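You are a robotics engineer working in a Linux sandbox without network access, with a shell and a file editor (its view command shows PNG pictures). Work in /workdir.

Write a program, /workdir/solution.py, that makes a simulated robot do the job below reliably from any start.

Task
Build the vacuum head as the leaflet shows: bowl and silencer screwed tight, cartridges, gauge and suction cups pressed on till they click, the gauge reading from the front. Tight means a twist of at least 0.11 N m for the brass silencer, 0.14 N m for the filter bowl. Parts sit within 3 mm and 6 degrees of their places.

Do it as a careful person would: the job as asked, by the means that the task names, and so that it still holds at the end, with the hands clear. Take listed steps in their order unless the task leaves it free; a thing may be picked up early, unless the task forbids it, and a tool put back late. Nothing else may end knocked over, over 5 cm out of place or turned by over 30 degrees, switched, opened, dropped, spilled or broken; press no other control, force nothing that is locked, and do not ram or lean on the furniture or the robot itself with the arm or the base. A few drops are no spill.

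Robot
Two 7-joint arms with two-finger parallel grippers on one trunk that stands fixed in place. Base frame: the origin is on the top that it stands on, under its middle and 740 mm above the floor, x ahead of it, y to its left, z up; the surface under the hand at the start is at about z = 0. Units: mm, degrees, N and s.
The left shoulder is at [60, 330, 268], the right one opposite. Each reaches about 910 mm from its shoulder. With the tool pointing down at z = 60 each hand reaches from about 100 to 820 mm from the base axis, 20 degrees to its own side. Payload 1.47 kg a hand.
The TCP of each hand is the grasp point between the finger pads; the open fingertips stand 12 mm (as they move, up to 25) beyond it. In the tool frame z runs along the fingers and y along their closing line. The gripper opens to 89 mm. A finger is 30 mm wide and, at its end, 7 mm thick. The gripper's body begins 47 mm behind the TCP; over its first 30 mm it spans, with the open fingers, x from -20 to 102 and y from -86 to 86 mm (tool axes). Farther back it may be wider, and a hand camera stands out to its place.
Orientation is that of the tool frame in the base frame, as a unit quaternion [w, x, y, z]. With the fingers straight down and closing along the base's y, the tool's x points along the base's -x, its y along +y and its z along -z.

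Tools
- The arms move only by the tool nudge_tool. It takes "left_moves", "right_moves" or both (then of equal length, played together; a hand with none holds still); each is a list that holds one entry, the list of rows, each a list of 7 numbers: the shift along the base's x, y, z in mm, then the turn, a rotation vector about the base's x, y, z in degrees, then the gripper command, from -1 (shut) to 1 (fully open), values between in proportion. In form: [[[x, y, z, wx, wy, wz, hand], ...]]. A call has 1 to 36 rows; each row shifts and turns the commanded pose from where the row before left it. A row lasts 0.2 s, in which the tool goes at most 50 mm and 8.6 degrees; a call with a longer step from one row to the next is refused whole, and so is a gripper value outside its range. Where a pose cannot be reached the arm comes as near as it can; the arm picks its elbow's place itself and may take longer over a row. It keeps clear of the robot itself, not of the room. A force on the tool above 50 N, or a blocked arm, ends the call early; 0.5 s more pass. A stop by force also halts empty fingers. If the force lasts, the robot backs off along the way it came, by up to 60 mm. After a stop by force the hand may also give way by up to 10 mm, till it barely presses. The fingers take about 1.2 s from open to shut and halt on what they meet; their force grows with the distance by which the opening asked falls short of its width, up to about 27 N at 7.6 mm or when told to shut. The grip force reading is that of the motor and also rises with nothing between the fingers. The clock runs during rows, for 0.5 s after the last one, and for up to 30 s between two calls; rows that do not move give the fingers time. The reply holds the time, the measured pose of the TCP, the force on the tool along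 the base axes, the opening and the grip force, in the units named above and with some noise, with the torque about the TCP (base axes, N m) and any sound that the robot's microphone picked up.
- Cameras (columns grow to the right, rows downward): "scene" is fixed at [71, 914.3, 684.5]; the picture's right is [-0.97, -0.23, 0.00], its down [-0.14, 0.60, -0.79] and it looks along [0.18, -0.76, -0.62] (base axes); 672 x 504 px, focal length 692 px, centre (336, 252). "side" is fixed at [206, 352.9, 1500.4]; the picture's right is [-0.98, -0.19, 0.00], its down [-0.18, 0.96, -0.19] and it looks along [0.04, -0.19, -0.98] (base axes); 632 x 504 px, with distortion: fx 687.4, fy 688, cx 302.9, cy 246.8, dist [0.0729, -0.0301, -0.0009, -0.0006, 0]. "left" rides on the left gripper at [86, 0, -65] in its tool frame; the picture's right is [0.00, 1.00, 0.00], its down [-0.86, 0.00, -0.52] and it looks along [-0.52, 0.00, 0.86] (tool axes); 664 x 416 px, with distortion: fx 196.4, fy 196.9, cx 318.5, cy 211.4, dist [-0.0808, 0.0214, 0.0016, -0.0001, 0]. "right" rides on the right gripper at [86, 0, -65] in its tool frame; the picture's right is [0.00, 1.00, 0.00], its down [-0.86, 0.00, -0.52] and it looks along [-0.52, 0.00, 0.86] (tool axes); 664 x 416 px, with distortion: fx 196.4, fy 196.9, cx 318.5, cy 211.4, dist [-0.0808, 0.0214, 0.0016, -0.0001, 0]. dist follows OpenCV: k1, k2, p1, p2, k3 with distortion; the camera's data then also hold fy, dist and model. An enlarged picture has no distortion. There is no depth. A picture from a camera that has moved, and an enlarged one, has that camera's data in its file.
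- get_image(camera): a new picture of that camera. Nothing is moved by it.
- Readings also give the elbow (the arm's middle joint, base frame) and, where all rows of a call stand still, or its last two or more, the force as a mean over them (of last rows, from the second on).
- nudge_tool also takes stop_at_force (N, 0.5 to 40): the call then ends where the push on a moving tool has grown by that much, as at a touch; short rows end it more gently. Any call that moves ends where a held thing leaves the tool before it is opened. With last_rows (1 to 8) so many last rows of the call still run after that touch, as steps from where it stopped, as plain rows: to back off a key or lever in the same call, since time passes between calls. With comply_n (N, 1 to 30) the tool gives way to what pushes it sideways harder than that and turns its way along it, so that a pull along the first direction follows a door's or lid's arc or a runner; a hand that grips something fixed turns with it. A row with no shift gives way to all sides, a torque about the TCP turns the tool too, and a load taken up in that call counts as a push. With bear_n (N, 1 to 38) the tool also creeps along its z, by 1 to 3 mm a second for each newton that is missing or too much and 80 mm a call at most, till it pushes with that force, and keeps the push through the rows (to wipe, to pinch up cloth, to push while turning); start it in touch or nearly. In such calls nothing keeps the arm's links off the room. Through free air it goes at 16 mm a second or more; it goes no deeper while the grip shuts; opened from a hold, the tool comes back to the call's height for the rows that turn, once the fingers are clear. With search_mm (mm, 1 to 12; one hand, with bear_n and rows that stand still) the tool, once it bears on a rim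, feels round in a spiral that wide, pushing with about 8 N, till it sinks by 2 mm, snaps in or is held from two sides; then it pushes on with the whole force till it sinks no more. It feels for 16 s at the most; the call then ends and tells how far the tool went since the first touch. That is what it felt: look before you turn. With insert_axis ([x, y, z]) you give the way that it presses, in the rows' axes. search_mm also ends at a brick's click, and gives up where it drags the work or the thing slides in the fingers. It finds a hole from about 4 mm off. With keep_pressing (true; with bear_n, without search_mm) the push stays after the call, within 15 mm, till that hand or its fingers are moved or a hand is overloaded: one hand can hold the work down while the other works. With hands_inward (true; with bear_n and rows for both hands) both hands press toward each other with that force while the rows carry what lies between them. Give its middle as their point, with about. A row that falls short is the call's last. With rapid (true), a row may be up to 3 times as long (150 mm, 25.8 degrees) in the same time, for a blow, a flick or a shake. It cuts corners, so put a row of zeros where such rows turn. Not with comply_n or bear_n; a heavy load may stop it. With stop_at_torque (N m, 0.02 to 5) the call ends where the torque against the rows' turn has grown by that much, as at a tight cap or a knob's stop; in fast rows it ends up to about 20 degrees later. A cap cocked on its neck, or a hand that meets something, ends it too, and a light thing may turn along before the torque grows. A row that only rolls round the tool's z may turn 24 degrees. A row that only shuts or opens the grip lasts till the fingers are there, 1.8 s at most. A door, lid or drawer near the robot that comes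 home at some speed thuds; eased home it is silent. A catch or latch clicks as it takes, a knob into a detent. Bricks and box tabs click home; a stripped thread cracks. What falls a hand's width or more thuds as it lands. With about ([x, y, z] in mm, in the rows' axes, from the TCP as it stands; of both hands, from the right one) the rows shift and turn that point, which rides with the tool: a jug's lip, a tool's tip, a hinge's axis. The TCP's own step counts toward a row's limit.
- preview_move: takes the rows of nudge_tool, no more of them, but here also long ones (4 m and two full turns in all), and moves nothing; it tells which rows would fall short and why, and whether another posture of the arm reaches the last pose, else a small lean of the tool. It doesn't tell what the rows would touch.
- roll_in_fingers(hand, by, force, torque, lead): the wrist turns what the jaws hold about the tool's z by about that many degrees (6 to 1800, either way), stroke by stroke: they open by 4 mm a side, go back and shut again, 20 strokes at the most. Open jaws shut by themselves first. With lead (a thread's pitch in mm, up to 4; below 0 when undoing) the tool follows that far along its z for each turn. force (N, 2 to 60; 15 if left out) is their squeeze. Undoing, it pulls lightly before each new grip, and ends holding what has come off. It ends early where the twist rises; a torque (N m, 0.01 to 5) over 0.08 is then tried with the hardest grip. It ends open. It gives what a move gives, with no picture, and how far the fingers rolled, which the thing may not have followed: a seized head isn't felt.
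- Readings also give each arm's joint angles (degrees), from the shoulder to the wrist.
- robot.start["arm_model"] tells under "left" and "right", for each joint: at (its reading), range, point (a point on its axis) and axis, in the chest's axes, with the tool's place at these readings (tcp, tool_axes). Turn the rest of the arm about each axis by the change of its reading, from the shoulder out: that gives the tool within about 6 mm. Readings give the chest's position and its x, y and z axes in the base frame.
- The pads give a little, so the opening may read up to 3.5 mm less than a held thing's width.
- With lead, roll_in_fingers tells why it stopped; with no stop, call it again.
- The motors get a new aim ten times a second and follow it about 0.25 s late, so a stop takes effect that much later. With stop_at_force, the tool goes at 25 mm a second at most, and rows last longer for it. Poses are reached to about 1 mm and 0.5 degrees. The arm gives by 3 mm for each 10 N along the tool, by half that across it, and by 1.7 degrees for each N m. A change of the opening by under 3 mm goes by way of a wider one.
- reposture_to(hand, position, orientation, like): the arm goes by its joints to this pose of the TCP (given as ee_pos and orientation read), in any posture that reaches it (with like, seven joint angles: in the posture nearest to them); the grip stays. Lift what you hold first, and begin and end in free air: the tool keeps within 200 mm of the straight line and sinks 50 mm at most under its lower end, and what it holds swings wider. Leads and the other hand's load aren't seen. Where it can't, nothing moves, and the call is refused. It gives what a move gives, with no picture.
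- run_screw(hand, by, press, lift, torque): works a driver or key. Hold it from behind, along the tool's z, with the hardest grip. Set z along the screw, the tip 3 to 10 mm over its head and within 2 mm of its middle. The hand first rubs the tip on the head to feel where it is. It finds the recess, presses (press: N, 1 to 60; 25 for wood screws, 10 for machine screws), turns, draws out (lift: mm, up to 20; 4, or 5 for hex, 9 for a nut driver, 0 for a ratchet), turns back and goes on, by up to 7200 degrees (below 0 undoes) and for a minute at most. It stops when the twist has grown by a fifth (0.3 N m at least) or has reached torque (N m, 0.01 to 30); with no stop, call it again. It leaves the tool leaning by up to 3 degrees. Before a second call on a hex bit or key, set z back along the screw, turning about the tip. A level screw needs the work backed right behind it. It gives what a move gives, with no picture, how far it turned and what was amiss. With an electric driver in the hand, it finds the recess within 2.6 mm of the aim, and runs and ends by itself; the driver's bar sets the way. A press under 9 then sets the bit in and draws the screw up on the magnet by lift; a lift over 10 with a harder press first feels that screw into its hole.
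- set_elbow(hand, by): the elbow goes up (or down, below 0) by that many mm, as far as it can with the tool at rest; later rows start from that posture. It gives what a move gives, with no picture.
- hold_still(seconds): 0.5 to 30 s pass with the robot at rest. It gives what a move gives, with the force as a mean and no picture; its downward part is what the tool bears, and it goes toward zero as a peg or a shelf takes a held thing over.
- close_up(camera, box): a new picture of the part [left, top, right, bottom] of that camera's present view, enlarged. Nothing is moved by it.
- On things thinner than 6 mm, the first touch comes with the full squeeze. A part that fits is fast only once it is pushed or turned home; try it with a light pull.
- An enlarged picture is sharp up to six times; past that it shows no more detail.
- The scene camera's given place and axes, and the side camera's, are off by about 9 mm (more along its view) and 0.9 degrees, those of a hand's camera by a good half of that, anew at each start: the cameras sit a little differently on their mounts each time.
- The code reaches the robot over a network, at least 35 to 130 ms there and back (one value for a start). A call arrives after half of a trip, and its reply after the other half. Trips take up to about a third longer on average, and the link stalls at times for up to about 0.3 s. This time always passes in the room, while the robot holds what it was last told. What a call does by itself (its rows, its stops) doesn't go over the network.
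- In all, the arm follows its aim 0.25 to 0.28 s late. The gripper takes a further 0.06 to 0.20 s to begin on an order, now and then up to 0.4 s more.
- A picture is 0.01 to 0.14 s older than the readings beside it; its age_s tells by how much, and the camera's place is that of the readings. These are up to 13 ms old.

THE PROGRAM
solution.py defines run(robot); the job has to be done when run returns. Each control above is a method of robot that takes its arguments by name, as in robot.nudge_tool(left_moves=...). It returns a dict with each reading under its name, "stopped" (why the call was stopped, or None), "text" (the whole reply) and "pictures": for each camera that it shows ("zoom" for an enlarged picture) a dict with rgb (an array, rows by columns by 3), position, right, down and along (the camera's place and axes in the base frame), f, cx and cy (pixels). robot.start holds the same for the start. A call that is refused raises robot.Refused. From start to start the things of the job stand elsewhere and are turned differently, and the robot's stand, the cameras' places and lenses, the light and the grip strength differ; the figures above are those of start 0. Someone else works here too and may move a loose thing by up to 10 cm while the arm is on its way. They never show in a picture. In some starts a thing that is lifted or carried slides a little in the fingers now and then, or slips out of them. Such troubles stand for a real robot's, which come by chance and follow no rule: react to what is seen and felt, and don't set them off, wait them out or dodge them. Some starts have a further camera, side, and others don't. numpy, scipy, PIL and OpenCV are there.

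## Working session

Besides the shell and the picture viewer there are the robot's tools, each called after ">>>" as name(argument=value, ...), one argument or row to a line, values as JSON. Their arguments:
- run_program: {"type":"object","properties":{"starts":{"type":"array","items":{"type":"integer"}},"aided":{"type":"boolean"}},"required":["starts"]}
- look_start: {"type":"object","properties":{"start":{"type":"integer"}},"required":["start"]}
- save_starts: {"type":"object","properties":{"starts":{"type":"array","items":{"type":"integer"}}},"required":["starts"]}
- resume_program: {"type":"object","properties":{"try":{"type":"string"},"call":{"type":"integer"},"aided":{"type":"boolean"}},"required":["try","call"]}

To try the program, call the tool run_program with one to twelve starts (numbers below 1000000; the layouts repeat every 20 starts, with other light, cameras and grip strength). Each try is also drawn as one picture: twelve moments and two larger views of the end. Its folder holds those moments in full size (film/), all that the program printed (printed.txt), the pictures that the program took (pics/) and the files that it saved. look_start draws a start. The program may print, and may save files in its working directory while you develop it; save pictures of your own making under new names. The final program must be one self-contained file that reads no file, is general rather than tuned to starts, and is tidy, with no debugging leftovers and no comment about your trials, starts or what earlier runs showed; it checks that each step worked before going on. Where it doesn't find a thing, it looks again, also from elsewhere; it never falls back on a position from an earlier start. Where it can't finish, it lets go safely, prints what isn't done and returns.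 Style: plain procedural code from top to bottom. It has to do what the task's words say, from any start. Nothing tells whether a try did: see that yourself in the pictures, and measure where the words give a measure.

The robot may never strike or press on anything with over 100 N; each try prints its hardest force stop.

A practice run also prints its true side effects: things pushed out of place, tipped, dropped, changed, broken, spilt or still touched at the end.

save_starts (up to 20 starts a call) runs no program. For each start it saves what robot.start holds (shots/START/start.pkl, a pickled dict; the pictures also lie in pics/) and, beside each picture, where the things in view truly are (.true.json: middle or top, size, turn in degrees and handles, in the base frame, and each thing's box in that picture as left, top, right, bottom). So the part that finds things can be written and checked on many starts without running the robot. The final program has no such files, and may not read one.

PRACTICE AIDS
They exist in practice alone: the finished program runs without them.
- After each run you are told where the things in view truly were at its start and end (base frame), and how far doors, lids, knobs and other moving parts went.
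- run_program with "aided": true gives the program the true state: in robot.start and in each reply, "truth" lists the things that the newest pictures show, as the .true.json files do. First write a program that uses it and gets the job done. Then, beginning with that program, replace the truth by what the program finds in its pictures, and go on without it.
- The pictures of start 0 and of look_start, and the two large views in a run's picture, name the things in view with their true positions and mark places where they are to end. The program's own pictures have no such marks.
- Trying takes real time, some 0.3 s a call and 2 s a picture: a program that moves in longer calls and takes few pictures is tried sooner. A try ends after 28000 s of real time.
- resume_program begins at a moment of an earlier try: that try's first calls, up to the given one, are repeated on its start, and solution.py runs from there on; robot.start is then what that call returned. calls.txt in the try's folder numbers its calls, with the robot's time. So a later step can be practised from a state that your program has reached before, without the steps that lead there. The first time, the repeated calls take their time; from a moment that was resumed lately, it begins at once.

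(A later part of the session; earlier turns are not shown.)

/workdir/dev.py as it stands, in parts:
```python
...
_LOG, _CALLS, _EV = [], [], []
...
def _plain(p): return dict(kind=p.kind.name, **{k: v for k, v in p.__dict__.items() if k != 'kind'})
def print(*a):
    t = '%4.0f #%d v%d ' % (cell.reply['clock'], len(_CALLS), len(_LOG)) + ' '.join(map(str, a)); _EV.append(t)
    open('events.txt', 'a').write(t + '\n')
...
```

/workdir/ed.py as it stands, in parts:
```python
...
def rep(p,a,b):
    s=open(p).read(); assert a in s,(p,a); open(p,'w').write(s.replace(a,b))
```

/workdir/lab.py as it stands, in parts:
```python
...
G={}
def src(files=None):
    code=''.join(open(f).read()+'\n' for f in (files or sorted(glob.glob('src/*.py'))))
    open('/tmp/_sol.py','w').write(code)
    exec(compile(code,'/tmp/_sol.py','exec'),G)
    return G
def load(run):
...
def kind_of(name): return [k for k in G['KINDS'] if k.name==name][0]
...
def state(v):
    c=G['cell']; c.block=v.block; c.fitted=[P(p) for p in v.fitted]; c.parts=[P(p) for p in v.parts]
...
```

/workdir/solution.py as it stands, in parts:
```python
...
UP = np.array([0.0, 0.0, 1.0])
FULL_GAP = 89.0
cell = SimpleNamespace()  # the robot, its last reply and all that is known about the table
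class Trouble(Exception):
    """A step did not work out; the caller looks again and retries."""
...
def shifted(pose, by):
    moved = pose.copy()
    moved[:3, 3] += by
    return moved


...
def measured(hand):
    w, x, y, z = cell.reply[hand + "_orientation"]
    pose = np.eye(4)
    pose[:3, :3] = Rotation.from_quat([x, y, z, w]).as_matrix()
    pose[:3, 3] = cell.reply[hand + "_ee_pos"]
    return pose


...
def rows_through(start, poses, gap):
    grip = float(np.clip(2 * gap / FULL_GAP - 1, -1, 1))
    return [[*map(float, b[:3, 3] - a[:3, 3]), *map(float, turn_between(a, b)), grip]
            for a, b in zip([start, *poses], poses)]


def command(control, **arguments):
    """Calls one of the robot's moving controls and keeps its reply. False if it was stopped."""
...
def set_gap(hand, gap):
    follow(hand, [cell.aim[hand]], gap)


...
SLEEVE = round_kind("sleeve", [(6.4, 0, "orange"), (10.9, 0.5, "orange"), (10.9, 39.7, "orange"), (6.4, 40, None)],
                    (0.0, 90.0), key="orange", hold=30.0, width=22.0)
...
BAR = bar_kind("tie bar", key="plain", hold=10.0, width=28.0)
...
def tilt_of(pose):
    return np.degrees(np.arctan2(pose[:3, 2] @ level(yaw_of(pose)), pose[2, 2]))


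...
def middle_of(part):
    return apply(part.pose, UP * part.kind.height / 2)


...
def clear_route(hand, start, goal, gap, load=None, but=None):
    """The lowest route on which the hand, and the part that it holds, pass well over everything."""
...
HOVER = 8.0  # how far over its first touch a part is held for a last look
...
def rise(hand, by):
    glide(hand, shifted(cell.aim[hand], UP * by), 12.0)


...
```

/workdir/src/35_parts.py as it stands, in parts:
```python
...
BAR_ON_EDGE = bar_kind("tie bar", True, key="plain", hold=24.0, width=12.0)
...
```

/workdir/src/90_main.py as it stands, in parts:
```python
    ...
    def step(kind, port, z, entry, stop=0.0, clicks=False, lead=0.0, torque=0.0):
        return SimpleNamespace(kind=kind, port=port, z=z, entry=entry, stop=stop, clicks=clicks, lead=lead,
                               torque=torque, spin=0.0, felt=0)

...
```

```bash
cd /workdir && cat src/80_fitting.py src/90_main.py dev.py lab.py ed.py ev.sh
```

```text
# ---------------------------------------------------------------- fitting

SEATED = 2.5  # a part counts as home when it is felt or seen within this of its seat


def seat_of(step):
    return cell.block @ frame([*step.port, step.z])


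def height_over(hand, step):
    """How far the held part's foot is above its seat."""
    return (measured(hand) @ cell.holding[hand].held)[2, 3] - step.z


def lined_up(hand, step):
    """The tool pose that has the held part on its seat."""
    load = cell.holding[hand]
    spin = FRONT_DIAL - load.dial if step.kind is GAUGE else step.spin
    return seat_of(step) @ frame(yaw=spin) @ np.linalg.inv(load.held)


def bear(hand, force, rows=4, **options):
    follow(hand, [cell.aim[hand]] * rows, bear_n=force, insert_axis=[0.0, 0.0, -1.0], **options)


def clicked():
    return "snap" in cell.heard


def insert(hand, step):
    """Lowers the held part into its seat till it meets its thread, its catch or its stop."""
    def left_to_go():
        return height_over(hand, step) - step.stop if has_part(hand) and not clicked() else 0.0

    for _ in range(3):
        check_grip(hand)
        hover = shifted(lined_up(hand, step), UP * (step.entry + HOVER))
        glide(hand, hover, 8.0)
        settle(hand, hover)
        for _ in range(2):
            if left_to_go() > 1.5:
                glide(hand, shifted(cell.aim[hand], -UP * (left_to_go() + 3.0)), 1.5, stop_at_force=5.0)
            if left_to_go() > 1.5:
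                bear(hand, 10.0, search_mm=5.0)
        if left_to_go() < SEATED:
            return
        glide(hand, at_height(cell.aim[hand], hover[2, 3]), 4.0, stop_at_force=15.0)
    raise Trouble("the %s did not go in" % step.kind.name)


def press_home(hand):
    """Pushes the part, harder each time, till it clicks."""
    for force in (14.0, 19.0, 23.0, 26.0):
        if has_part(hand) and not clicked():
            bear(hand, force, 6)
    return clicked()


def face_front(hand, step):
    """Turns the seated gauge by what it lacks to read from the front."""
    seat = seat_of(step)
    for _ in range(3):
        lack = wrap(FRONT_DIAL - dial_heading(look_at_part(hand, GAUGE, seat), seat))
        if abs(lack) < 1.5 or not has_part(hand):
            return
        turns = [seat @ frame(yaw=angle) @ np.linalg.inv(seat) for angle in np.linspace(0, lack, 2 + int(abs(lack)))]
        if not follow(hand, [turn @ cell.aim[hand] for turn in turns], stop_at_torque=0.15):
            return


def roll(hand, step, by):
    """Turns the part with the fingers; gives the angle and whether the twist rose to the step's torque."""
    command("roll_in_fingers", hand=hand, by=by, force=27.0, torque=step.torque, lead=np.sign(by) * step.lead)
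    cell.aim[hand], cell.gap[hand] = measured(hand), finger_gap(hand)
    return abs(cell.reply["fingers rolled"]), "torque" in str(cell.reply["stopped"])


def screw_home(hand, step):
    """Regrips the part squarely and turns it in till it is tight twice running; backs it out if it binds early."""
    seat, start = seat_of(step), float(np.clip(height_over(hand, step), 0.0, step.stop))
    cell.holding[hand] = None
    set_gap(hand, step.kind.width + 9.0)
    outward = heading(seat[:3, 3] - cell.shoulder[hand])
    yaw = outward + np.clip(wrap(yaw_and_pitch(cell.aim[hand])[0] - outward), -80.0, 80.0)
    square = frame(seat[:3, 3] + UP * start, yaw) @ np.linalg.inv(grip_on(step.kind, 0.0, 0.0).held)
    glide(hand, square, 5.0)
    settle(hand, square)
    turned, was_tight = 0.0, False
    for _ in range(int(start / step.lead) + 5):
        angle, tight = roll(hand, step, 360.0)
        turned += angle
        if tight and was_tight and angle < 45.0:
            if start - step.lead * turned / 360.0 < SEATED:
                return True
            roll(hand, step, -turned - 180.0)
            break
        was_tight = tight
    return False


def draws_out(hand, step):
    """Pulls lightly at the held part; True if it comes off its seat."""
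    return glide(hand, shifted(cell.aim[hand], UP * (step.entry + HOVER - height_over(hand, step))), 1.5, stop_at_force=6.0)


def make_fast(hand, step, loose):
    """Inserts the held part if it is loose, screws or presses it home and lets go; True if it was felt to be home."""
    for _ in range(3):
        if loose:
            insert(hand, step)
        if not has_part(hand):
            felt = clicked()
        elif step.lead:
            felt = screw_home(hand, step)
        elif step.clicks:
            felt = press_home(hand)
        else:
            if height_over(hand, step) > SEATED:
                bear(hand, 15.0, 8)
            felt = height_over(hand, step) < SEATED
        loose = not felt and has_part(hand) and draws_out(hand, step)
        if not loose:
            if step.kind is GAUGE:
                face_front(hand, step)
            let_go(hand)
            return felt
    raise Trouble("the %s does not hold" % step.kind.name)


def seen_over_seat(hand, step):
    """How far above its seat the camera shows the part; None if it is not on the seat."""
    kind, seat, prisms = step.kind, seat_of(step) @ frame(yaw=step.spin), fixtures()
    yaw = yaw_and_pitch(cell.aim[hand])[0]
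    travel(hand, viewpoint(hand, seat[:3, 3] + 20.0 * level(yaw), max(step.z + kind.height + 70.0, 165.0), yaw))
    view = look_at_part(hand, kind, shifted(seat, UP * 5.0))
    rough = max(np.arange(-2.0, step.entry + 3.0), key=lambda z: likeness(view, kind, shifted(seat, UP * z), prisms))
    pose = fit_outline([view], kind, lambda v: shifted(seat, v + UP * rough), [0.1, 0.1, 50.0], prisms, (1.5, 1.0))
    return pose[2, 3] - seat[2, 3] if likeness(view, kind, pose, prisms) > 0.7 * LIKELY else None


def take_again(hand, step, move, height):
    """Grips the part where it stands on its seat."""
    grasp = shifted(move.release, UP * height)
    travel(hand, over(grasp), move.grip.opening)
    descend(hand, grasp, step.kind)
    close_on(hand, step.kind, move.grip, grasp @ move.grip.held)


def bring_to_seat(move, step):
    step.spin = yaw_of(np.linalg.inv(seat_of(step)) @ move.goal)
    step.felt, cell.heard = 0, ""
    cell.holding[move.hand].dial = FRONT_DIAL - step.spin
    travel(move.hand, shifted(move.release, UP * (step.entry + HOVER)))


def fit(move, step):
    """Works on the part at its seat till both the feel and the picture say that it is fast; False if it is not there."""
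    hand, loose = move.hand, True
    for _ in range(4):
        if has_part(hand):
            step.felt += make_fast(hand, step, loose)
        height = seen_over_seat(hand, step)
        if step.felt > 1 or height is not None and height < SEATED and (step.felt or not (step.lead or step.clicks)):
            cell.fitted.append(Part(kind=step.kind, pose=seat_of(step) @ frame(yaw=step.spin)))
            return True
        if height is None and not step.felt:
            return False
        take_again(hand, step, move, max(height or 0.0, 0.0))
        loose = draws_out(hand, step)
        if loose:
            step.felt, cell.heard = 0, ""
    raise Trouble("the %s is not fast on its seat" % step.kind.name)


# ---------------------------------------------------------------- the job

def leaflet_steps():
    """The parts in the leaflet's order: the seat, and how far over it a part first touches and first stops."""
    def step(kind, port, z, entry, stop=0.0, clicks=False, lead=0.0, torque=0.0):
        return SimpleNamespace(kind=kind, port=port, z=z, entry=entry, stop=stop, clicks=clicks, lead=lead,
                               torque=torque, spin=0.0, felt=0)

    return ([step(ELEMENT, FILTER_PORT, 50.0, 23.0),
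             step(SILENCER, SILENCER_PORT, 40.0, 10.0, 5.0, lead=1.5, torque=0.16),
             step(BOWL, FILTER_PORT, 50.0, 36.0, 6.0, lead=2.0, torque=0.19)]
            + [step(CARTRIDGE, port, 29.0, 21.0, 7.0, clicks=True) for port in GREEN_PORTS]
            + [step(GAUGE, GAUGE_PORT, 32.0, 18.0, 7.0, clicks=True)]
            + [step(SLEEVE, post, 50.0, 70.0) for post in POSTS[::-1]]
            + [step(BAR, (0.0, y), 90.0, 30.0) for y in (135.0, -135.0)]
            + [step(CUP, post, 102.0, 18.0, 6.0, clicks=True) for post in POSTS])


def recover(hand):
    """After something went wrong: gets the hand empty, up and free to move."""
    try:
        if not has_part(hand):
            cell.holding[hand] = None
        rise(hand, max(140.0 - cell.aim[hand][2, 3], 1.0))
        if hand in cell.tangled:
            untangle(hand)
        if has_part(hand):
            put_aside(hand)
    except Trouble as trouble:
        print("while clearing up:", trouble)
        if has_part(hand):
            glide(hand, at_height(cell.aim[hand], 26.0), 3.0, stop_at_force=3.0)
        let_go(hand)


def make_ready(move):
    """Moves a part to where it can be gripped for its seat, or out of another's way."""
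    if move.grip:
        pick(move)
        set_down(move.hand, move.goal)
    else:
        drag(move)


def carry_out(step):
    """Fits one part, looking again and retrying as needed."""
    move, at_seat, last_seen, stuck = None, False, None, 0
    for _ in range(20):
        try:
            if not at_seat:
                if last_seen is not None or not known(step.kind):
                    search([step.kind], last_seen)
                move = next_move(step)
                if move is None:
                    stuck += 1
                    if stuck > 2:
                        return False
                    for hand in HANDS:
                        park(hand)
                        untangle(hand)
                    cell.parts, last_seen = [], middle_of(known(step.kind)[0]) if known(step.kind) else None
                    search(KINDS, last_seen)
                    continue
                if not move.to_seat:
                    make_ready(move)
                    last_seen = move.release[:3, 3]
                    continue
                pick(move)
                bring_to_seat(move, step)
                at_seat = True
            if fit(move, step):
                return True
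            at_seat, last_seen = False, seat_of(step)[:3, 3]
        except Trouble as trouble:
            print("retrying:", trouble)
            cell.bad_grips.append(cell.aim[cell.hand])
            last_seen = measured(cell.hand)[:3, 3]
            recover(cell.hand)
    return False


def run(robot):
    connect(robot)
    steps = leaflet_steps()
    try:
        look_round()
        while steps and carry_out(steps[0]):
            steps.pop(0)
        for hand in sorted(HANDS, key=lambda hand: hand != cell.hand):
            park(hand)
    except Trouble as trouble:
        print("stopped:", trouble)
        recover(cell.hand)
    print("not done: " + ", ".join(step.kind.name for step in steps) if steps else "the vacuum head is built")




# ======== development logger (not part of the final program)
import pickle as _pickle, time as _time, sys as _sys, builtins as _b
_LOG, _CALLS, _EV = [], [], []
def _stack():
    f, names = _sys._getframe(2), []
    while f and f.f_code.co_name not in ('run', '_run'):
        if not f.f_code.co_name.startswith(('_', '<')): names.append(f.f_code.co_name)
        f = f.f_back
    return '<'.join(names[:4])
def _plain(p): return dict(kind=p.kind.name, **{k: v for k, v in p.__dict__.items() if k != 'kind'})
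def print(*a):
    t = '%4.0f #%d v%d ' % (cell.reply['clock'], len(_CALLS), len(_LOG)) + ' '.join(map(str, a)); _EV.append(t)
    open('events.txt', 'a').write(t + '\n')
class _Robot:
    def __init__(s, r): s.r, s.start, s.Refused, s.truth = r, r.start, r.Refused, None
    def __getattr__(s, name):
        def call(**kw):
            rec = dict(name=name, kw=kw, where=_stack(), nview=len(_LOG)); _CALLS.append(rec)
            r = getattr(s.r, name)(**kw)
            rec['reply'] = {k: v for k, v in r.items() if k not in ('pictures', 'arm_model')}
            if name == 'close_up': s.truth = r.get('truth')
            return r
        return call
_look = look
def look(hand, target, radius):
    v = _look(hand, target, radius)
    d = dict(v.__dict__); d['rgb'] = cv2.imencode('.png', v.rgb)[1]; d['cache'] = {}
    f = _sys._getframe(1)
    if f.f_code.co_name == 'look_at_part': f = f.f_back
    d.update(tag=f.f_code.co_name + '<' + f.f_back.f_code.co_name, truth=cell.robot.truth, clock=cell.reply['clock'], target=target, ncall=len(_CALLS),
             parts=[_plain(p) for p in cell.parts], fitted=[_plain(p) for p in cell.fitted], block=cell.block,
             holding=cell.holding[hand] and _plain(cell.holding[hand]))
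    _LOG.append(d)
    return v
_next_move = next_move
def next_move(step):
    t = _time.time(); n = len(_CALLS); m = _next_move(step)
    print('PLAN', step.kind.name, m and '%s%s seat=%d cost %.1f at %s grasp %s release %s' % ('' if m.part.kind is step.kind else 'NEIGHBOUR ' + m.part.kind.name + ' ', m.hand, m.to_seat, m.cost, middle_of(m.part).round(), np.round(yaw_and_pitch(m.grasp)), np.round(yaw_and_pitch(m.release))), 'calls', len(_CALLS) - n, '%.1fs' % (_time.time() - t))
    return m
_fit_rings = fit_rings
def fit_rings(views, block):
    b, a = _fit_rings(views, block); print('CAL', views[0].hand, b[:2, 3].round(2), round(yaw_of(b), 2), cell.mount_error[views[0].hand].round(1), round(a, 2)); return b, a
_slid_pose = slid_pose
def slid_pose(view, load):
    pose = _slid_pose(view, load); d = np.linalg.inv(view.tool @ load.held) @ pose; t = ''
    if cell.robot.truth:
        mid = apply(view.tool @ load.held, UP * load.kind.height / 2)
        T = min(cell.robot.truth, key=lambda t: np.linalg.norm(mid - t['centre']) + 30 * (load.kind.name.split()[-1] not in t['name']))
        e = view.tool[:3, :3].T @ (T['centre'] - mid)
        if np.abs(e).max() > 1.8 or T['tilt'] > 2: t = 'TRUE off %s tilt %s' % (e.round(1), T['tilt'])
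    if t or np.abs(d - np.eye(4)).max() > 2.0 or abs(tilt_of(d)) > 2:
        m = view.tool[:3, :3].T @ (apply(pose, UP * load.kind.height / 2) - apply(view.tool @ load.held, UP * load.kind.height / 2))
        print('  SLID', load.kind.name, m.round(1), 'tilt %.1f gap %.1f' % (tilt_of(d), view.gap), t)
    return pose
_make_fast = make_fast
def make_fast(hand, step, loose):
    cell.felt = _make_fast(hand, step, loose); return cell.felt
_seen_over_seat = seen_over_seat
def seen_over_seat(hand, step):
    h = _seen_over_seat(hand, step); print('  SEAT', step.kind.name, 'felt', step.felt, 'height', h and round(h, 1)); return h
_set_down = set_down
def set_down(hand, goal):
    print('  SETDOWN', hand, goal[:3, 3].round(), round(tilt_of(goal))); _set_down(hand, goal)
_untangle = untangle
def untangle(hand):
    print('  UNTANGLE', hand, cell.reply[hand + '_joint angles']); _untangle(hand)
_run = run
def run(robot):
    t0 = _time.time()
    try:
        _run(_Robot(robot))
    except Exception:
        import traceback; print(traceback.format_exc()); raise
    finally:
        keep = {k: v for k, v in cell.__dict__.items() if k in ('block', 'block_for', 'leaflet', 'mount_error', 'shoulder', 'camera_in_tool', 'table_colour')}
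        _pickle.dump(dict(views=_LOG, calls=_CALLS, cell=keep, start={k: v for k, v in robot.start.items()}), open('log.pkl', 'wb'))
        _b.print('real %.0f sim %.0f retries %d |' % (_time.time() - t0, cell.reply['clock'], sum('retrying' in e for e in _EV)), _EV[-1] if _EV else '')
"""offline helpers: load src + a log"""
import pickle, glob, json, numpy as np, cv2
from types import SimpleNamespace
G={}
def src(files=None):
    code=''.join(open(f).read()+'\n' for f in (files or sorted(glob.glob('src/*.py'))))
    open('/tmp/_sol.py','w').write(code)
    exec(compile(code,'/tmp/_sol.py','exec'),G)
    return G
def load(run):
    d=pickle.load(open(f'runs/{run}/log.pkl','rb'))
    views=[]
    for i,v in enumerate(d['views']):
        v=dict(v); v['rgb']=cv2.imdecode(v['rgb'],cv2.IMREAD_COLOR); v['cache']={}; v['index']=i
        views.append(SimpleNamespace(**v))
    class R: start=d['start']
    G['connect'](R)
    for k,x in d['cell'].items(): setattr(G['cell'],k,x)
    return views,d
def save(name,rgb): cv2.imwrite(name,rgb[...,::-1] if rgb.ndim==3 else rgb)
def mont(name,ims,cols,w):
    ims=[cv2.resize(i,(w,int(round(w*ims[0].shape[0]/ims[0].shape[1]))),interpolation=cv2.INTER_AREA) for i in ims]
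    while len(ims)%cols: ims.append(np.zeros_like(ims[0]))
    save(name,np.vstack([np.hstack(ims[i:i+cols]) for i in range(0,len(ims),cols)]))
def label(im,t):
    im=im.copy(); cv2.putText(im,t,(8,int(im.shape[1]/28)),0,im.shape[1]/900,(255,0,0),max(1,im.shape[1]//450)); return im
def load008(r):
    V,d=load(r)
    for k,x in pickle.load(open('cal008.pkl','rb'))[r].items(): setattr(G['cell'],k,x)
    return V,d
np.set_printoptions(precision=2,suppress=True,linewidth=150)
NAMES={'filter element':'ELEMENT','orange buffer sleeve':'SLEEVE','filter bowl':'BOWL','blue suction cup':'CUP','tie bar':'BAR','ejector cartridge':'CARTRIDGE','vacuum gauge':'GAUGE','brass silencer':'SILENCER'}
def overlay(v,parts,k=2,text=True):
    im=cv2.resize(v.rgb,None,fx=k,fy=k,interpolation=cv2.INTER_CUBIC)
    for p in parts:
        _,px,_,_=G['seen_outline'](v,p.kind,p.pose,G['fixtures']())
        for q in px*k+(k-1)/2: cv2.circle(im,tuple(q.round().astype(int)),1,(255,255,0),-1)
        q=G['project'](v,G['middle_of'](p))*k
        if text: cv2.putText(im,f'{p.kind.name.split()[-1]} {p.score:.2f}',(int(q[0])+20,int(q[1])-20),0,.4*k,(255,0,0),k)
    return im
def versus(p,truth):
    T=[t for t in truth if G[NAMES[t['name']]] is p.kind]
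    if not T: return np.array([99.,99,99]),None
    t=min(T,key=lambda t:np.linalg.norm(G['middle_of'](p)-t['centre']))
    return G['middle_of'](p)-t['centre'],t
def kind_of(name): return [k for k in G['KINDS'] if k.name==name][0]
def P(d): return G['Part'](**{**d,'kind':kind_of(d['kind'])})
def state(v):
    c=G['cell']; c.block=v.block; c.fitted=[P(p) for p in v.fitted]; c.parts=[P(p) for p in v.parts]
def dots(im,v,kind,pose,col,k=2,prisms=None):
    _,px,_,_=G['seen_outline'](v,kind,pose,G['fixtures']() if prisms is None else prisms)
    for q in px*k+(k-1)/2: cv2.circle(im,tuple(q.round().astype(int)),2,col,-1)
def crop(im,c,w,h):
    x=int(np.clip(c[0]-w/2,0,im.shape[1]-w)); y=int(np.clip(c[1]-h/2,0,im.shape[0]-h)); return im[y:y+h,x:x+w]
def trace(d,a,b,only=None):
    for i,c in enumerate(d['calls'][a:b],a):
        r=c.get('reply')
        if r is None: print(i,c['name'],'REFUSED',c['where']); continue
        if c['name'] in('close_up','preview_move'): continue
        if only and not any(o in c['where'] for o in only): continue
        h=c['kw'].get('hand') or ('left' if 'left_moves' in c['kw'] else 'right')
        extra=[l for l in r['text'].split('\n') if not l.startswith(('left_','right_','clock','chest')) and 'joints allow' not in l and 'picture' not in l.lower()[:8]]
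        opts={k:v for k,v in c['kw'].items() if not k.endswith('moves') and k not in('hand','insert_axis')}
        print(i,'%.0f'%r['clock'],c['where'].replace('follow<','')[:22],*['%s=%s'%(k[:6],np.round(v,2)) for k,v in opts.items()],np.array(r[h+'_ee_pos']),'F',np.array(r[h+'_contact_force']).round(),'gap',r[h+'_finger_gap'],' | '.join(extra)[:200])
def sub(p,a,b,new):
    s=open(p).read(); i=s.index(a); j=s.index(b,i) if b else len(s)
    open(p,'w').write(s[:i]+new+s[j:])
def rep(p,a,b):
    s=open(p).read(); assert a in s,(p,a); open(p,'w').write(s.replace(a,b))
#!/bin/bash
# ev.sh RUN... : the unusual events of runs
for r in "$@"; do echo "== $r"; grep -v "CAL \|SEAT .* felt 1 height -\?[01]\.\|^ *File\|^ *[~^]" runs/$r/events.txt | awk '/PLAN/{if(p&&show)print p; p=$0; show=/seat=0|None/; next} {if(p){print p; p=""}; print}' | sed 's/ calls.*//; s/  */ /g' | cut -c1-150 | awk '{k=$0; sub(/^ ?[0-9]+ #[0-9]+ v[0-9]+ /,"",k); if(++c[k]<=2) print}' | head -${N:-24}; done
```

```bash
cd /workdir && sed -n '/^def carry_out/,/^def run/p' /tmp/src011/90_main.py; df -h /workdir /tmp | cat; du -sh runs; ls runs
```

```text
def carry_out(step):
    """Fits one part, looking again and retrying as needed."""
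    move, at_seat, last_seen = None, False, None
    for _ in range(16):
        try:
            if not at_seat:
                if last_seen is not None or not known(step.kind):
                    search([step.kind], last_seen)
                move = next_move(step)
                if move is None:
                    cell.parts, last_seen = [], None
                    search(KINDS)
                    continue
                pick(move)
                if not move.to_seat:
                    set_down(move.hand, move.goal)
                    last_seen = move.goal[:3, 3]
                    continue
                bring_to_seat(move, step)
                at_seat = True
            if fit(move, step):
                return True
            at_seat, last_seen = False, seat_of(step)[:3, 3]
        except Trouble as trouble:
            print("retrying:", trouble)
            cell.bad_grips.append(cell.aim[cell.hand] if move is None else move.release if at_seat else move.grasp)
            last_seen = measured(cell.hand)[:3, 3]
            recover(cell.hand)
    return False


def run(robot):
Filesystem      Size  Used Avail Use% Mounted on
/dev/vda        252G  2.4G   79G   3% /
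/dev/vda        252G  2.4G   79G   3% /
860M	runs
002_start2
003_start0
004_start0
005_start0
006_start0
007_start0
008_start11
008_start14
008_start25
008_start42
009_start0
009_start4
009_start8
009_start9
010_start1
010_start10
010_start11
010_start12
010_start13
010_start14
010_start15
010_start2
010_start3
010_start5
010_start6
010_start7
011_start1
011_start10
011_start13
011_start14
011_start16
011_start17
011_start18
011_start19
011_start2
011_start5
011_start6
011_start8
```

```bash
cd /workdir && python3 - <<'E'
from ed import *
rep('src/90_main.py','''            cell.bad_grips.append(cell.aim[cell.hand])
''','''            if move:
                cell.bad_grips.append(move.release if at_seat else move.grasp)
''')
rep('dev.py',"def _plain(p): return dict(kind=p.kind.name, **","def _plain(p): return dict(kind=p.kind.name + ' on edge' * (p.kind is BAR_ON_EDGE), **")
rep('dev.py',"""'%s%s seat=%d cost %.1f at %s grasp %s release %s' % ('' if m.part.kind is step.kind else 'NEIGHBOUR ' + m.part.kind.name + ' ', m.hand, m.to_seat, m.cost, middle_of(m.part).round(), np.round(""",
 """'%s%s%s seat=%d cost %.1f at %s tilt %.0f grasp %s release %s' % ('' if m.grip else 'DRAG ', '' if m.part.kind is step.kind else 'OTHER ' + _plain(m.part)['kind'] + ' ', m.hand, m.to_seat, m.cost, middle_of(m.part).round(), tilt_of(m.part.pose), np.round(""")
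rep('dev.py',"""        _pickle.dump(dict(views=_LOG, calls=_CALLS, cell=keep, start={k: v for k, v in robot.start.items()}), open('log.pkl', 'wb'))
""","""        for k in range(0, len(_LOG), 40): _pickle.dump(_LOG[k:k + 40], open('views%03d.pkl' % k, 'wb'))
        _pickle.dump(dict(calls=_CALLS, cell=keep, start={k: v for k, v in robot.start.items()}), open('log.pkl', 'wb'))
""")
rep('lab.py',"""    views=[]
""","""    views=[]
    if 'views' not in d: d['views']=[v for f in sorted(glob.glob(f'runs/{run}/views*.pkl')) for v in pickle.load(open(f,'rb'))]
""")
rep('lab.py',"def kind_of(name): return [k","def kind_of(name): return G['BAR_ON_EDGE'] if name.endswith('edge') else [k")
E
cat > chaos.py <<'E'


# ======== practice only: opens the fingers in mid-carry to exercise the recovery
_CHAOS = SimpleNamespace(p=0.42, rng=None, armed=False, n=0)
_bring_to_seat = bring_to_seat
def bring_to_seat(move, step):
    if _CHAOS.rng is None: _CHAOS.rng = np.random.default_rng(int(abs(cell.robot.start['pictures']['left']['position'][0]) * 1000) + 1)
    step.drops = getattr(step, 'drops', 0)
    if step.drops or _CHAOS.rng.random() > _CHAOS.p: return _bring_to_seat(move, step)
    step.drops += 1
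    hand = move.hand; load = cell.holding[hand]
    poses = clear_route(hand, cell.aim[hand], shifted(move.release, UP * (step.entry + HOVER)), load.width, load)
    k = int(_CHAOS.rng.integers(0, max(len(poses) - 3, 1))); poses = poses[:min(k + 3, 36)]
    rows = rows_through(cell.aim[hand], poses, 0.0)
    for row in rows[max(len(rows) - 3, 0):]: row[6] = 2 * (load.width + 9) / FULL_GAP - 1
    command('nudge_tool', **{hand + '_moves': [rows]}); cell.aim[hand] = measured(hand)
    set_gap(hand, load.width + 20); rise(hand, 1.0); cell.holding[hand] = None
    print('  CHAOS', step.kind.name, 'let go at', measured(hand)[:3, 3].round())
    raise Trouble('dropped on purpose')
_carry_out = carry_out
def carry_out(step):
    if not _carry_out(step):
        print('FAILED', step.kind.name); _CHAOS.n += 1
        if step.kind in (SLEEVE, BAR) or _CHAOS.n > 2: return False
    return True
E
cat > build.sh <<'E'
#!/bin/bash
# ./build.sh dev|chaos|final
cd /workdir; case "$1" in final) cat src/*.py;; chaos) cat src/*.py dev.py chaos.py;; *) cat src/*.py dev.py;; esac > solution.py; python3 -c "import ast;ast.parse(open('solution.py').read())"; wc -l solution.py
E
./build.sh dev; python3 -m pyflakes solution.py 2>&1 | head; cat /tmp/pk.py | head -40
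```

```text
1902 solution.py
python3.13: No module named pyflakes
from lab import *
src()
import time,collections
H,PK=pickle.load(open('sets010.pkl','rb'))
R=collections.defaultdict(list); t0=time.time(); n=0
for run,idx in PK[4:]:
    V,d=load(run)
    for i in idx:
        v=V[i]; state(v)
        p=min(G['cell'].parts,key=lambda p:np.linalg.norm(G['middle_of'](p)-v.target))
        q=G['pinpointed']([V[i-1],v],p); n+=1
        e,t=versus(q,v.truth); e0,_=versus(p,v.truth)
        ex=v.tool[:3,0]*[1,1,0]; ex/=np.linalg.norm(ex)
        if np.abs(e).max()>2.2 or q.score<0.45: print(run,i,p.kind.name,'before',e0.round(1),'after',e.round(1),round(q.score,2),np.round(G['yaw_and_pitch'](v.tool)))
        if np.abs(e).max()<3: R[p.kind.name].append([e0@ex,e0[2],e@ex,e[2],q.score])
for k,r in R.items(): r=np.array(r); print(k,len(r),r.mean(0),r.std(0))
print((time.time()-t0)/n)
```

```bash
cd /workdir && cat > /tmp/plan.py <<'E'
from lab import *
import time,sys,collections
src(); c=G['cell']
G['reachable']=lambda h,p: True
def ww(h): c.hand=h
G['work_with']=ww
G['clear_route']=lambda hand,a,b,*k: [b]
rng=np.random.default_rng(int(SEED))
res=collections.Counter(); T=[]
for run in RUNS:
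    V,d=load(run)
    picks=[v for v in V if v.tag.startswith('look_down_on') or v.tag.startswith('pick')]
    steps=G['leaflet_steps']()
    for trial in range(N):
        v=picks[rng.integers(len(picks))]; state(v)
        step=steps[len(c.fitted)]; kind=step.kind
        same=G['known'](kind)
        if not same: continue
        c.parts=[p for p in c.parts if p not in same]   # worst case: only this one is left
        c.bad_grips=[]
        k=G['BAR_ON_EDGE'] if kind is G['BAR'] and rng.random()<.3 else kind
        for _ in range(200):
            spot=G['apply'](c.block,[rng.uniform(-230,150),rng.uniform(-300,300),0]); tilt=k.tilts[rng.integers(len(k.tilts))]
            pose=G['at_rest'](k,spot,rng.uniform(0,360),tilt,G['floor_at'](spot))
            pts=G['apply'](pose,k.rims[0])
            if G['distances'](G['obstacles'](),pts+[0,0,1.5]).min()>0.3 and spot[0]>60: break
        p=G['Part'](kind=k,pose=pose,score=.8,dial=0.); c.parts.append(p); path=[]; t0=time.time()
        start='%s %s tilt %d at %s'%(run[4:],k.name+' edge'*(k is G['BAR_ON_EDGE']),tilt,(G['apply'](np.linalg.inv(c.block),G['middle_of'](p))).round())
        for it in range(6):
            m=G['next_move'](step)
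            if m is None: path.append('None'); break
            if m.to_seat: path.append('seat'); break
            c.hand=m.hand
            if m.grip: path.append(('nb' if m.part is not p else '')+'%d'%abs(round(G['tilt_of'](m.goal)))); m.part.pose=m.goal
            else:
                path.append('drag'); sh=(m.release-m.grasp)[:3,3]
                if p.kind is G['BAR_ON_EDGE']: p.kind=G['BAR']; p.pose=G['at_rest'](p.kind,G['middle_of'](p)+sh*.6,G['yaw_of'](p.pose),0,G['floor_at'](G['middle_of'](p)))
                else: p.pose=G['shifted'](p.pose,sh)
        T.append(time.time()-t0); res[(tilt if k is kind else 'edge',' '.join(path))]+=1
        if path[-1]!='seat' or T[-1]>20: print(start,path,'%.0fs'%T[-1],'room %.0f'%G['distances'](G['obstacles'](p),pts+[0,0,1.5]).min(),flush=True)
for k,n in sorted(res.items(),key=str): print(k,n)
print(np.mean(T),np.max(T))
E
(echo "SEED=1;N=25;RUNS=['010_start2','011_start5']"; cat /tmp/plan.py) | timeout 560 python3 - > /tmp/p1.txt 2>&1 &
(echo "SEED=2;N=25;RUNS=['011_start17','011_start8']"; cat /tmp/plan.py) | timeout 560 python3 - > /tmp/p2.txt 2>&1; wait; cat /tmp/p1.txt /tmp/p2.txt
```

```text
start2 filter bowl tilt 180 at [-186.   74.   20.] ['nb0', 'nb0', 'None'] 15s room 5
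start2 cartridge tilt 90 at [-91. -31.  10.] ['nb0', 'None'] 3s room 5
start5 suction cup tilt 87 at [ 14. -71.  69.] ['None'] 1s room 2
('edge', 'drag seat') 1
(0.0, 'seat') 20
(180.0, '87 0 seat') 1
(180.0, '90 0 seat') 6
(180.0, '91 0 seat') 1
(180.0, 'nb0 nb0 None') 1
(87.0, '0 seat') 5
(87.0, 'None') 1
(90.0, '0 seat') 4
(90.0, '90 0 seat') 6
(90.0, 'nb0 0 seat') 1
(90.0, 'nb0 None') 1
(91.0, '91 0 seat') 1
(94.0, '94 0 seat') 1
2.1604717588424682 14.667202949523926
start17 sleeve tilt 90 at [93. 87. 11.] ['None'] 1s room 6
start17 cartridge tilt 180 at [ 87. -69.  22.] ['None'] 0s room 13
start17 suction cup tilt 71 at [ 61. -56.  68.] ['None'] 0s room 1
('edge', 'drag seat') 1
(0.0, 'seat') 22
(180.0, '87 0 seat') 1
(180.0, '90 0 seat') 3
(180.0, 'None') 1
(180.0, 'nb0 90 0 seat') 1
(180.0, 'nb0 nb0 91 0 seat') 1
(71.0, '0 seat') 1
(71.0, 'None') 1
(87.0, '87 0 seat') 3
(90.0, '0 seat') 5
(90.0, '90 0 seat') 5
(90.0, 'None') 1
(91.0, '0 seat') 1
(91.0, '91 0 seat') 2
(94.0, '94 0 seat') 1
1.567696108818054 6.230750560760498
```

```bash
cd /workdir && ./build.sh chaos && rm -rf /tmp/src012 && cp -r src /tmp/src012
```

```text
1927 solution.py
```

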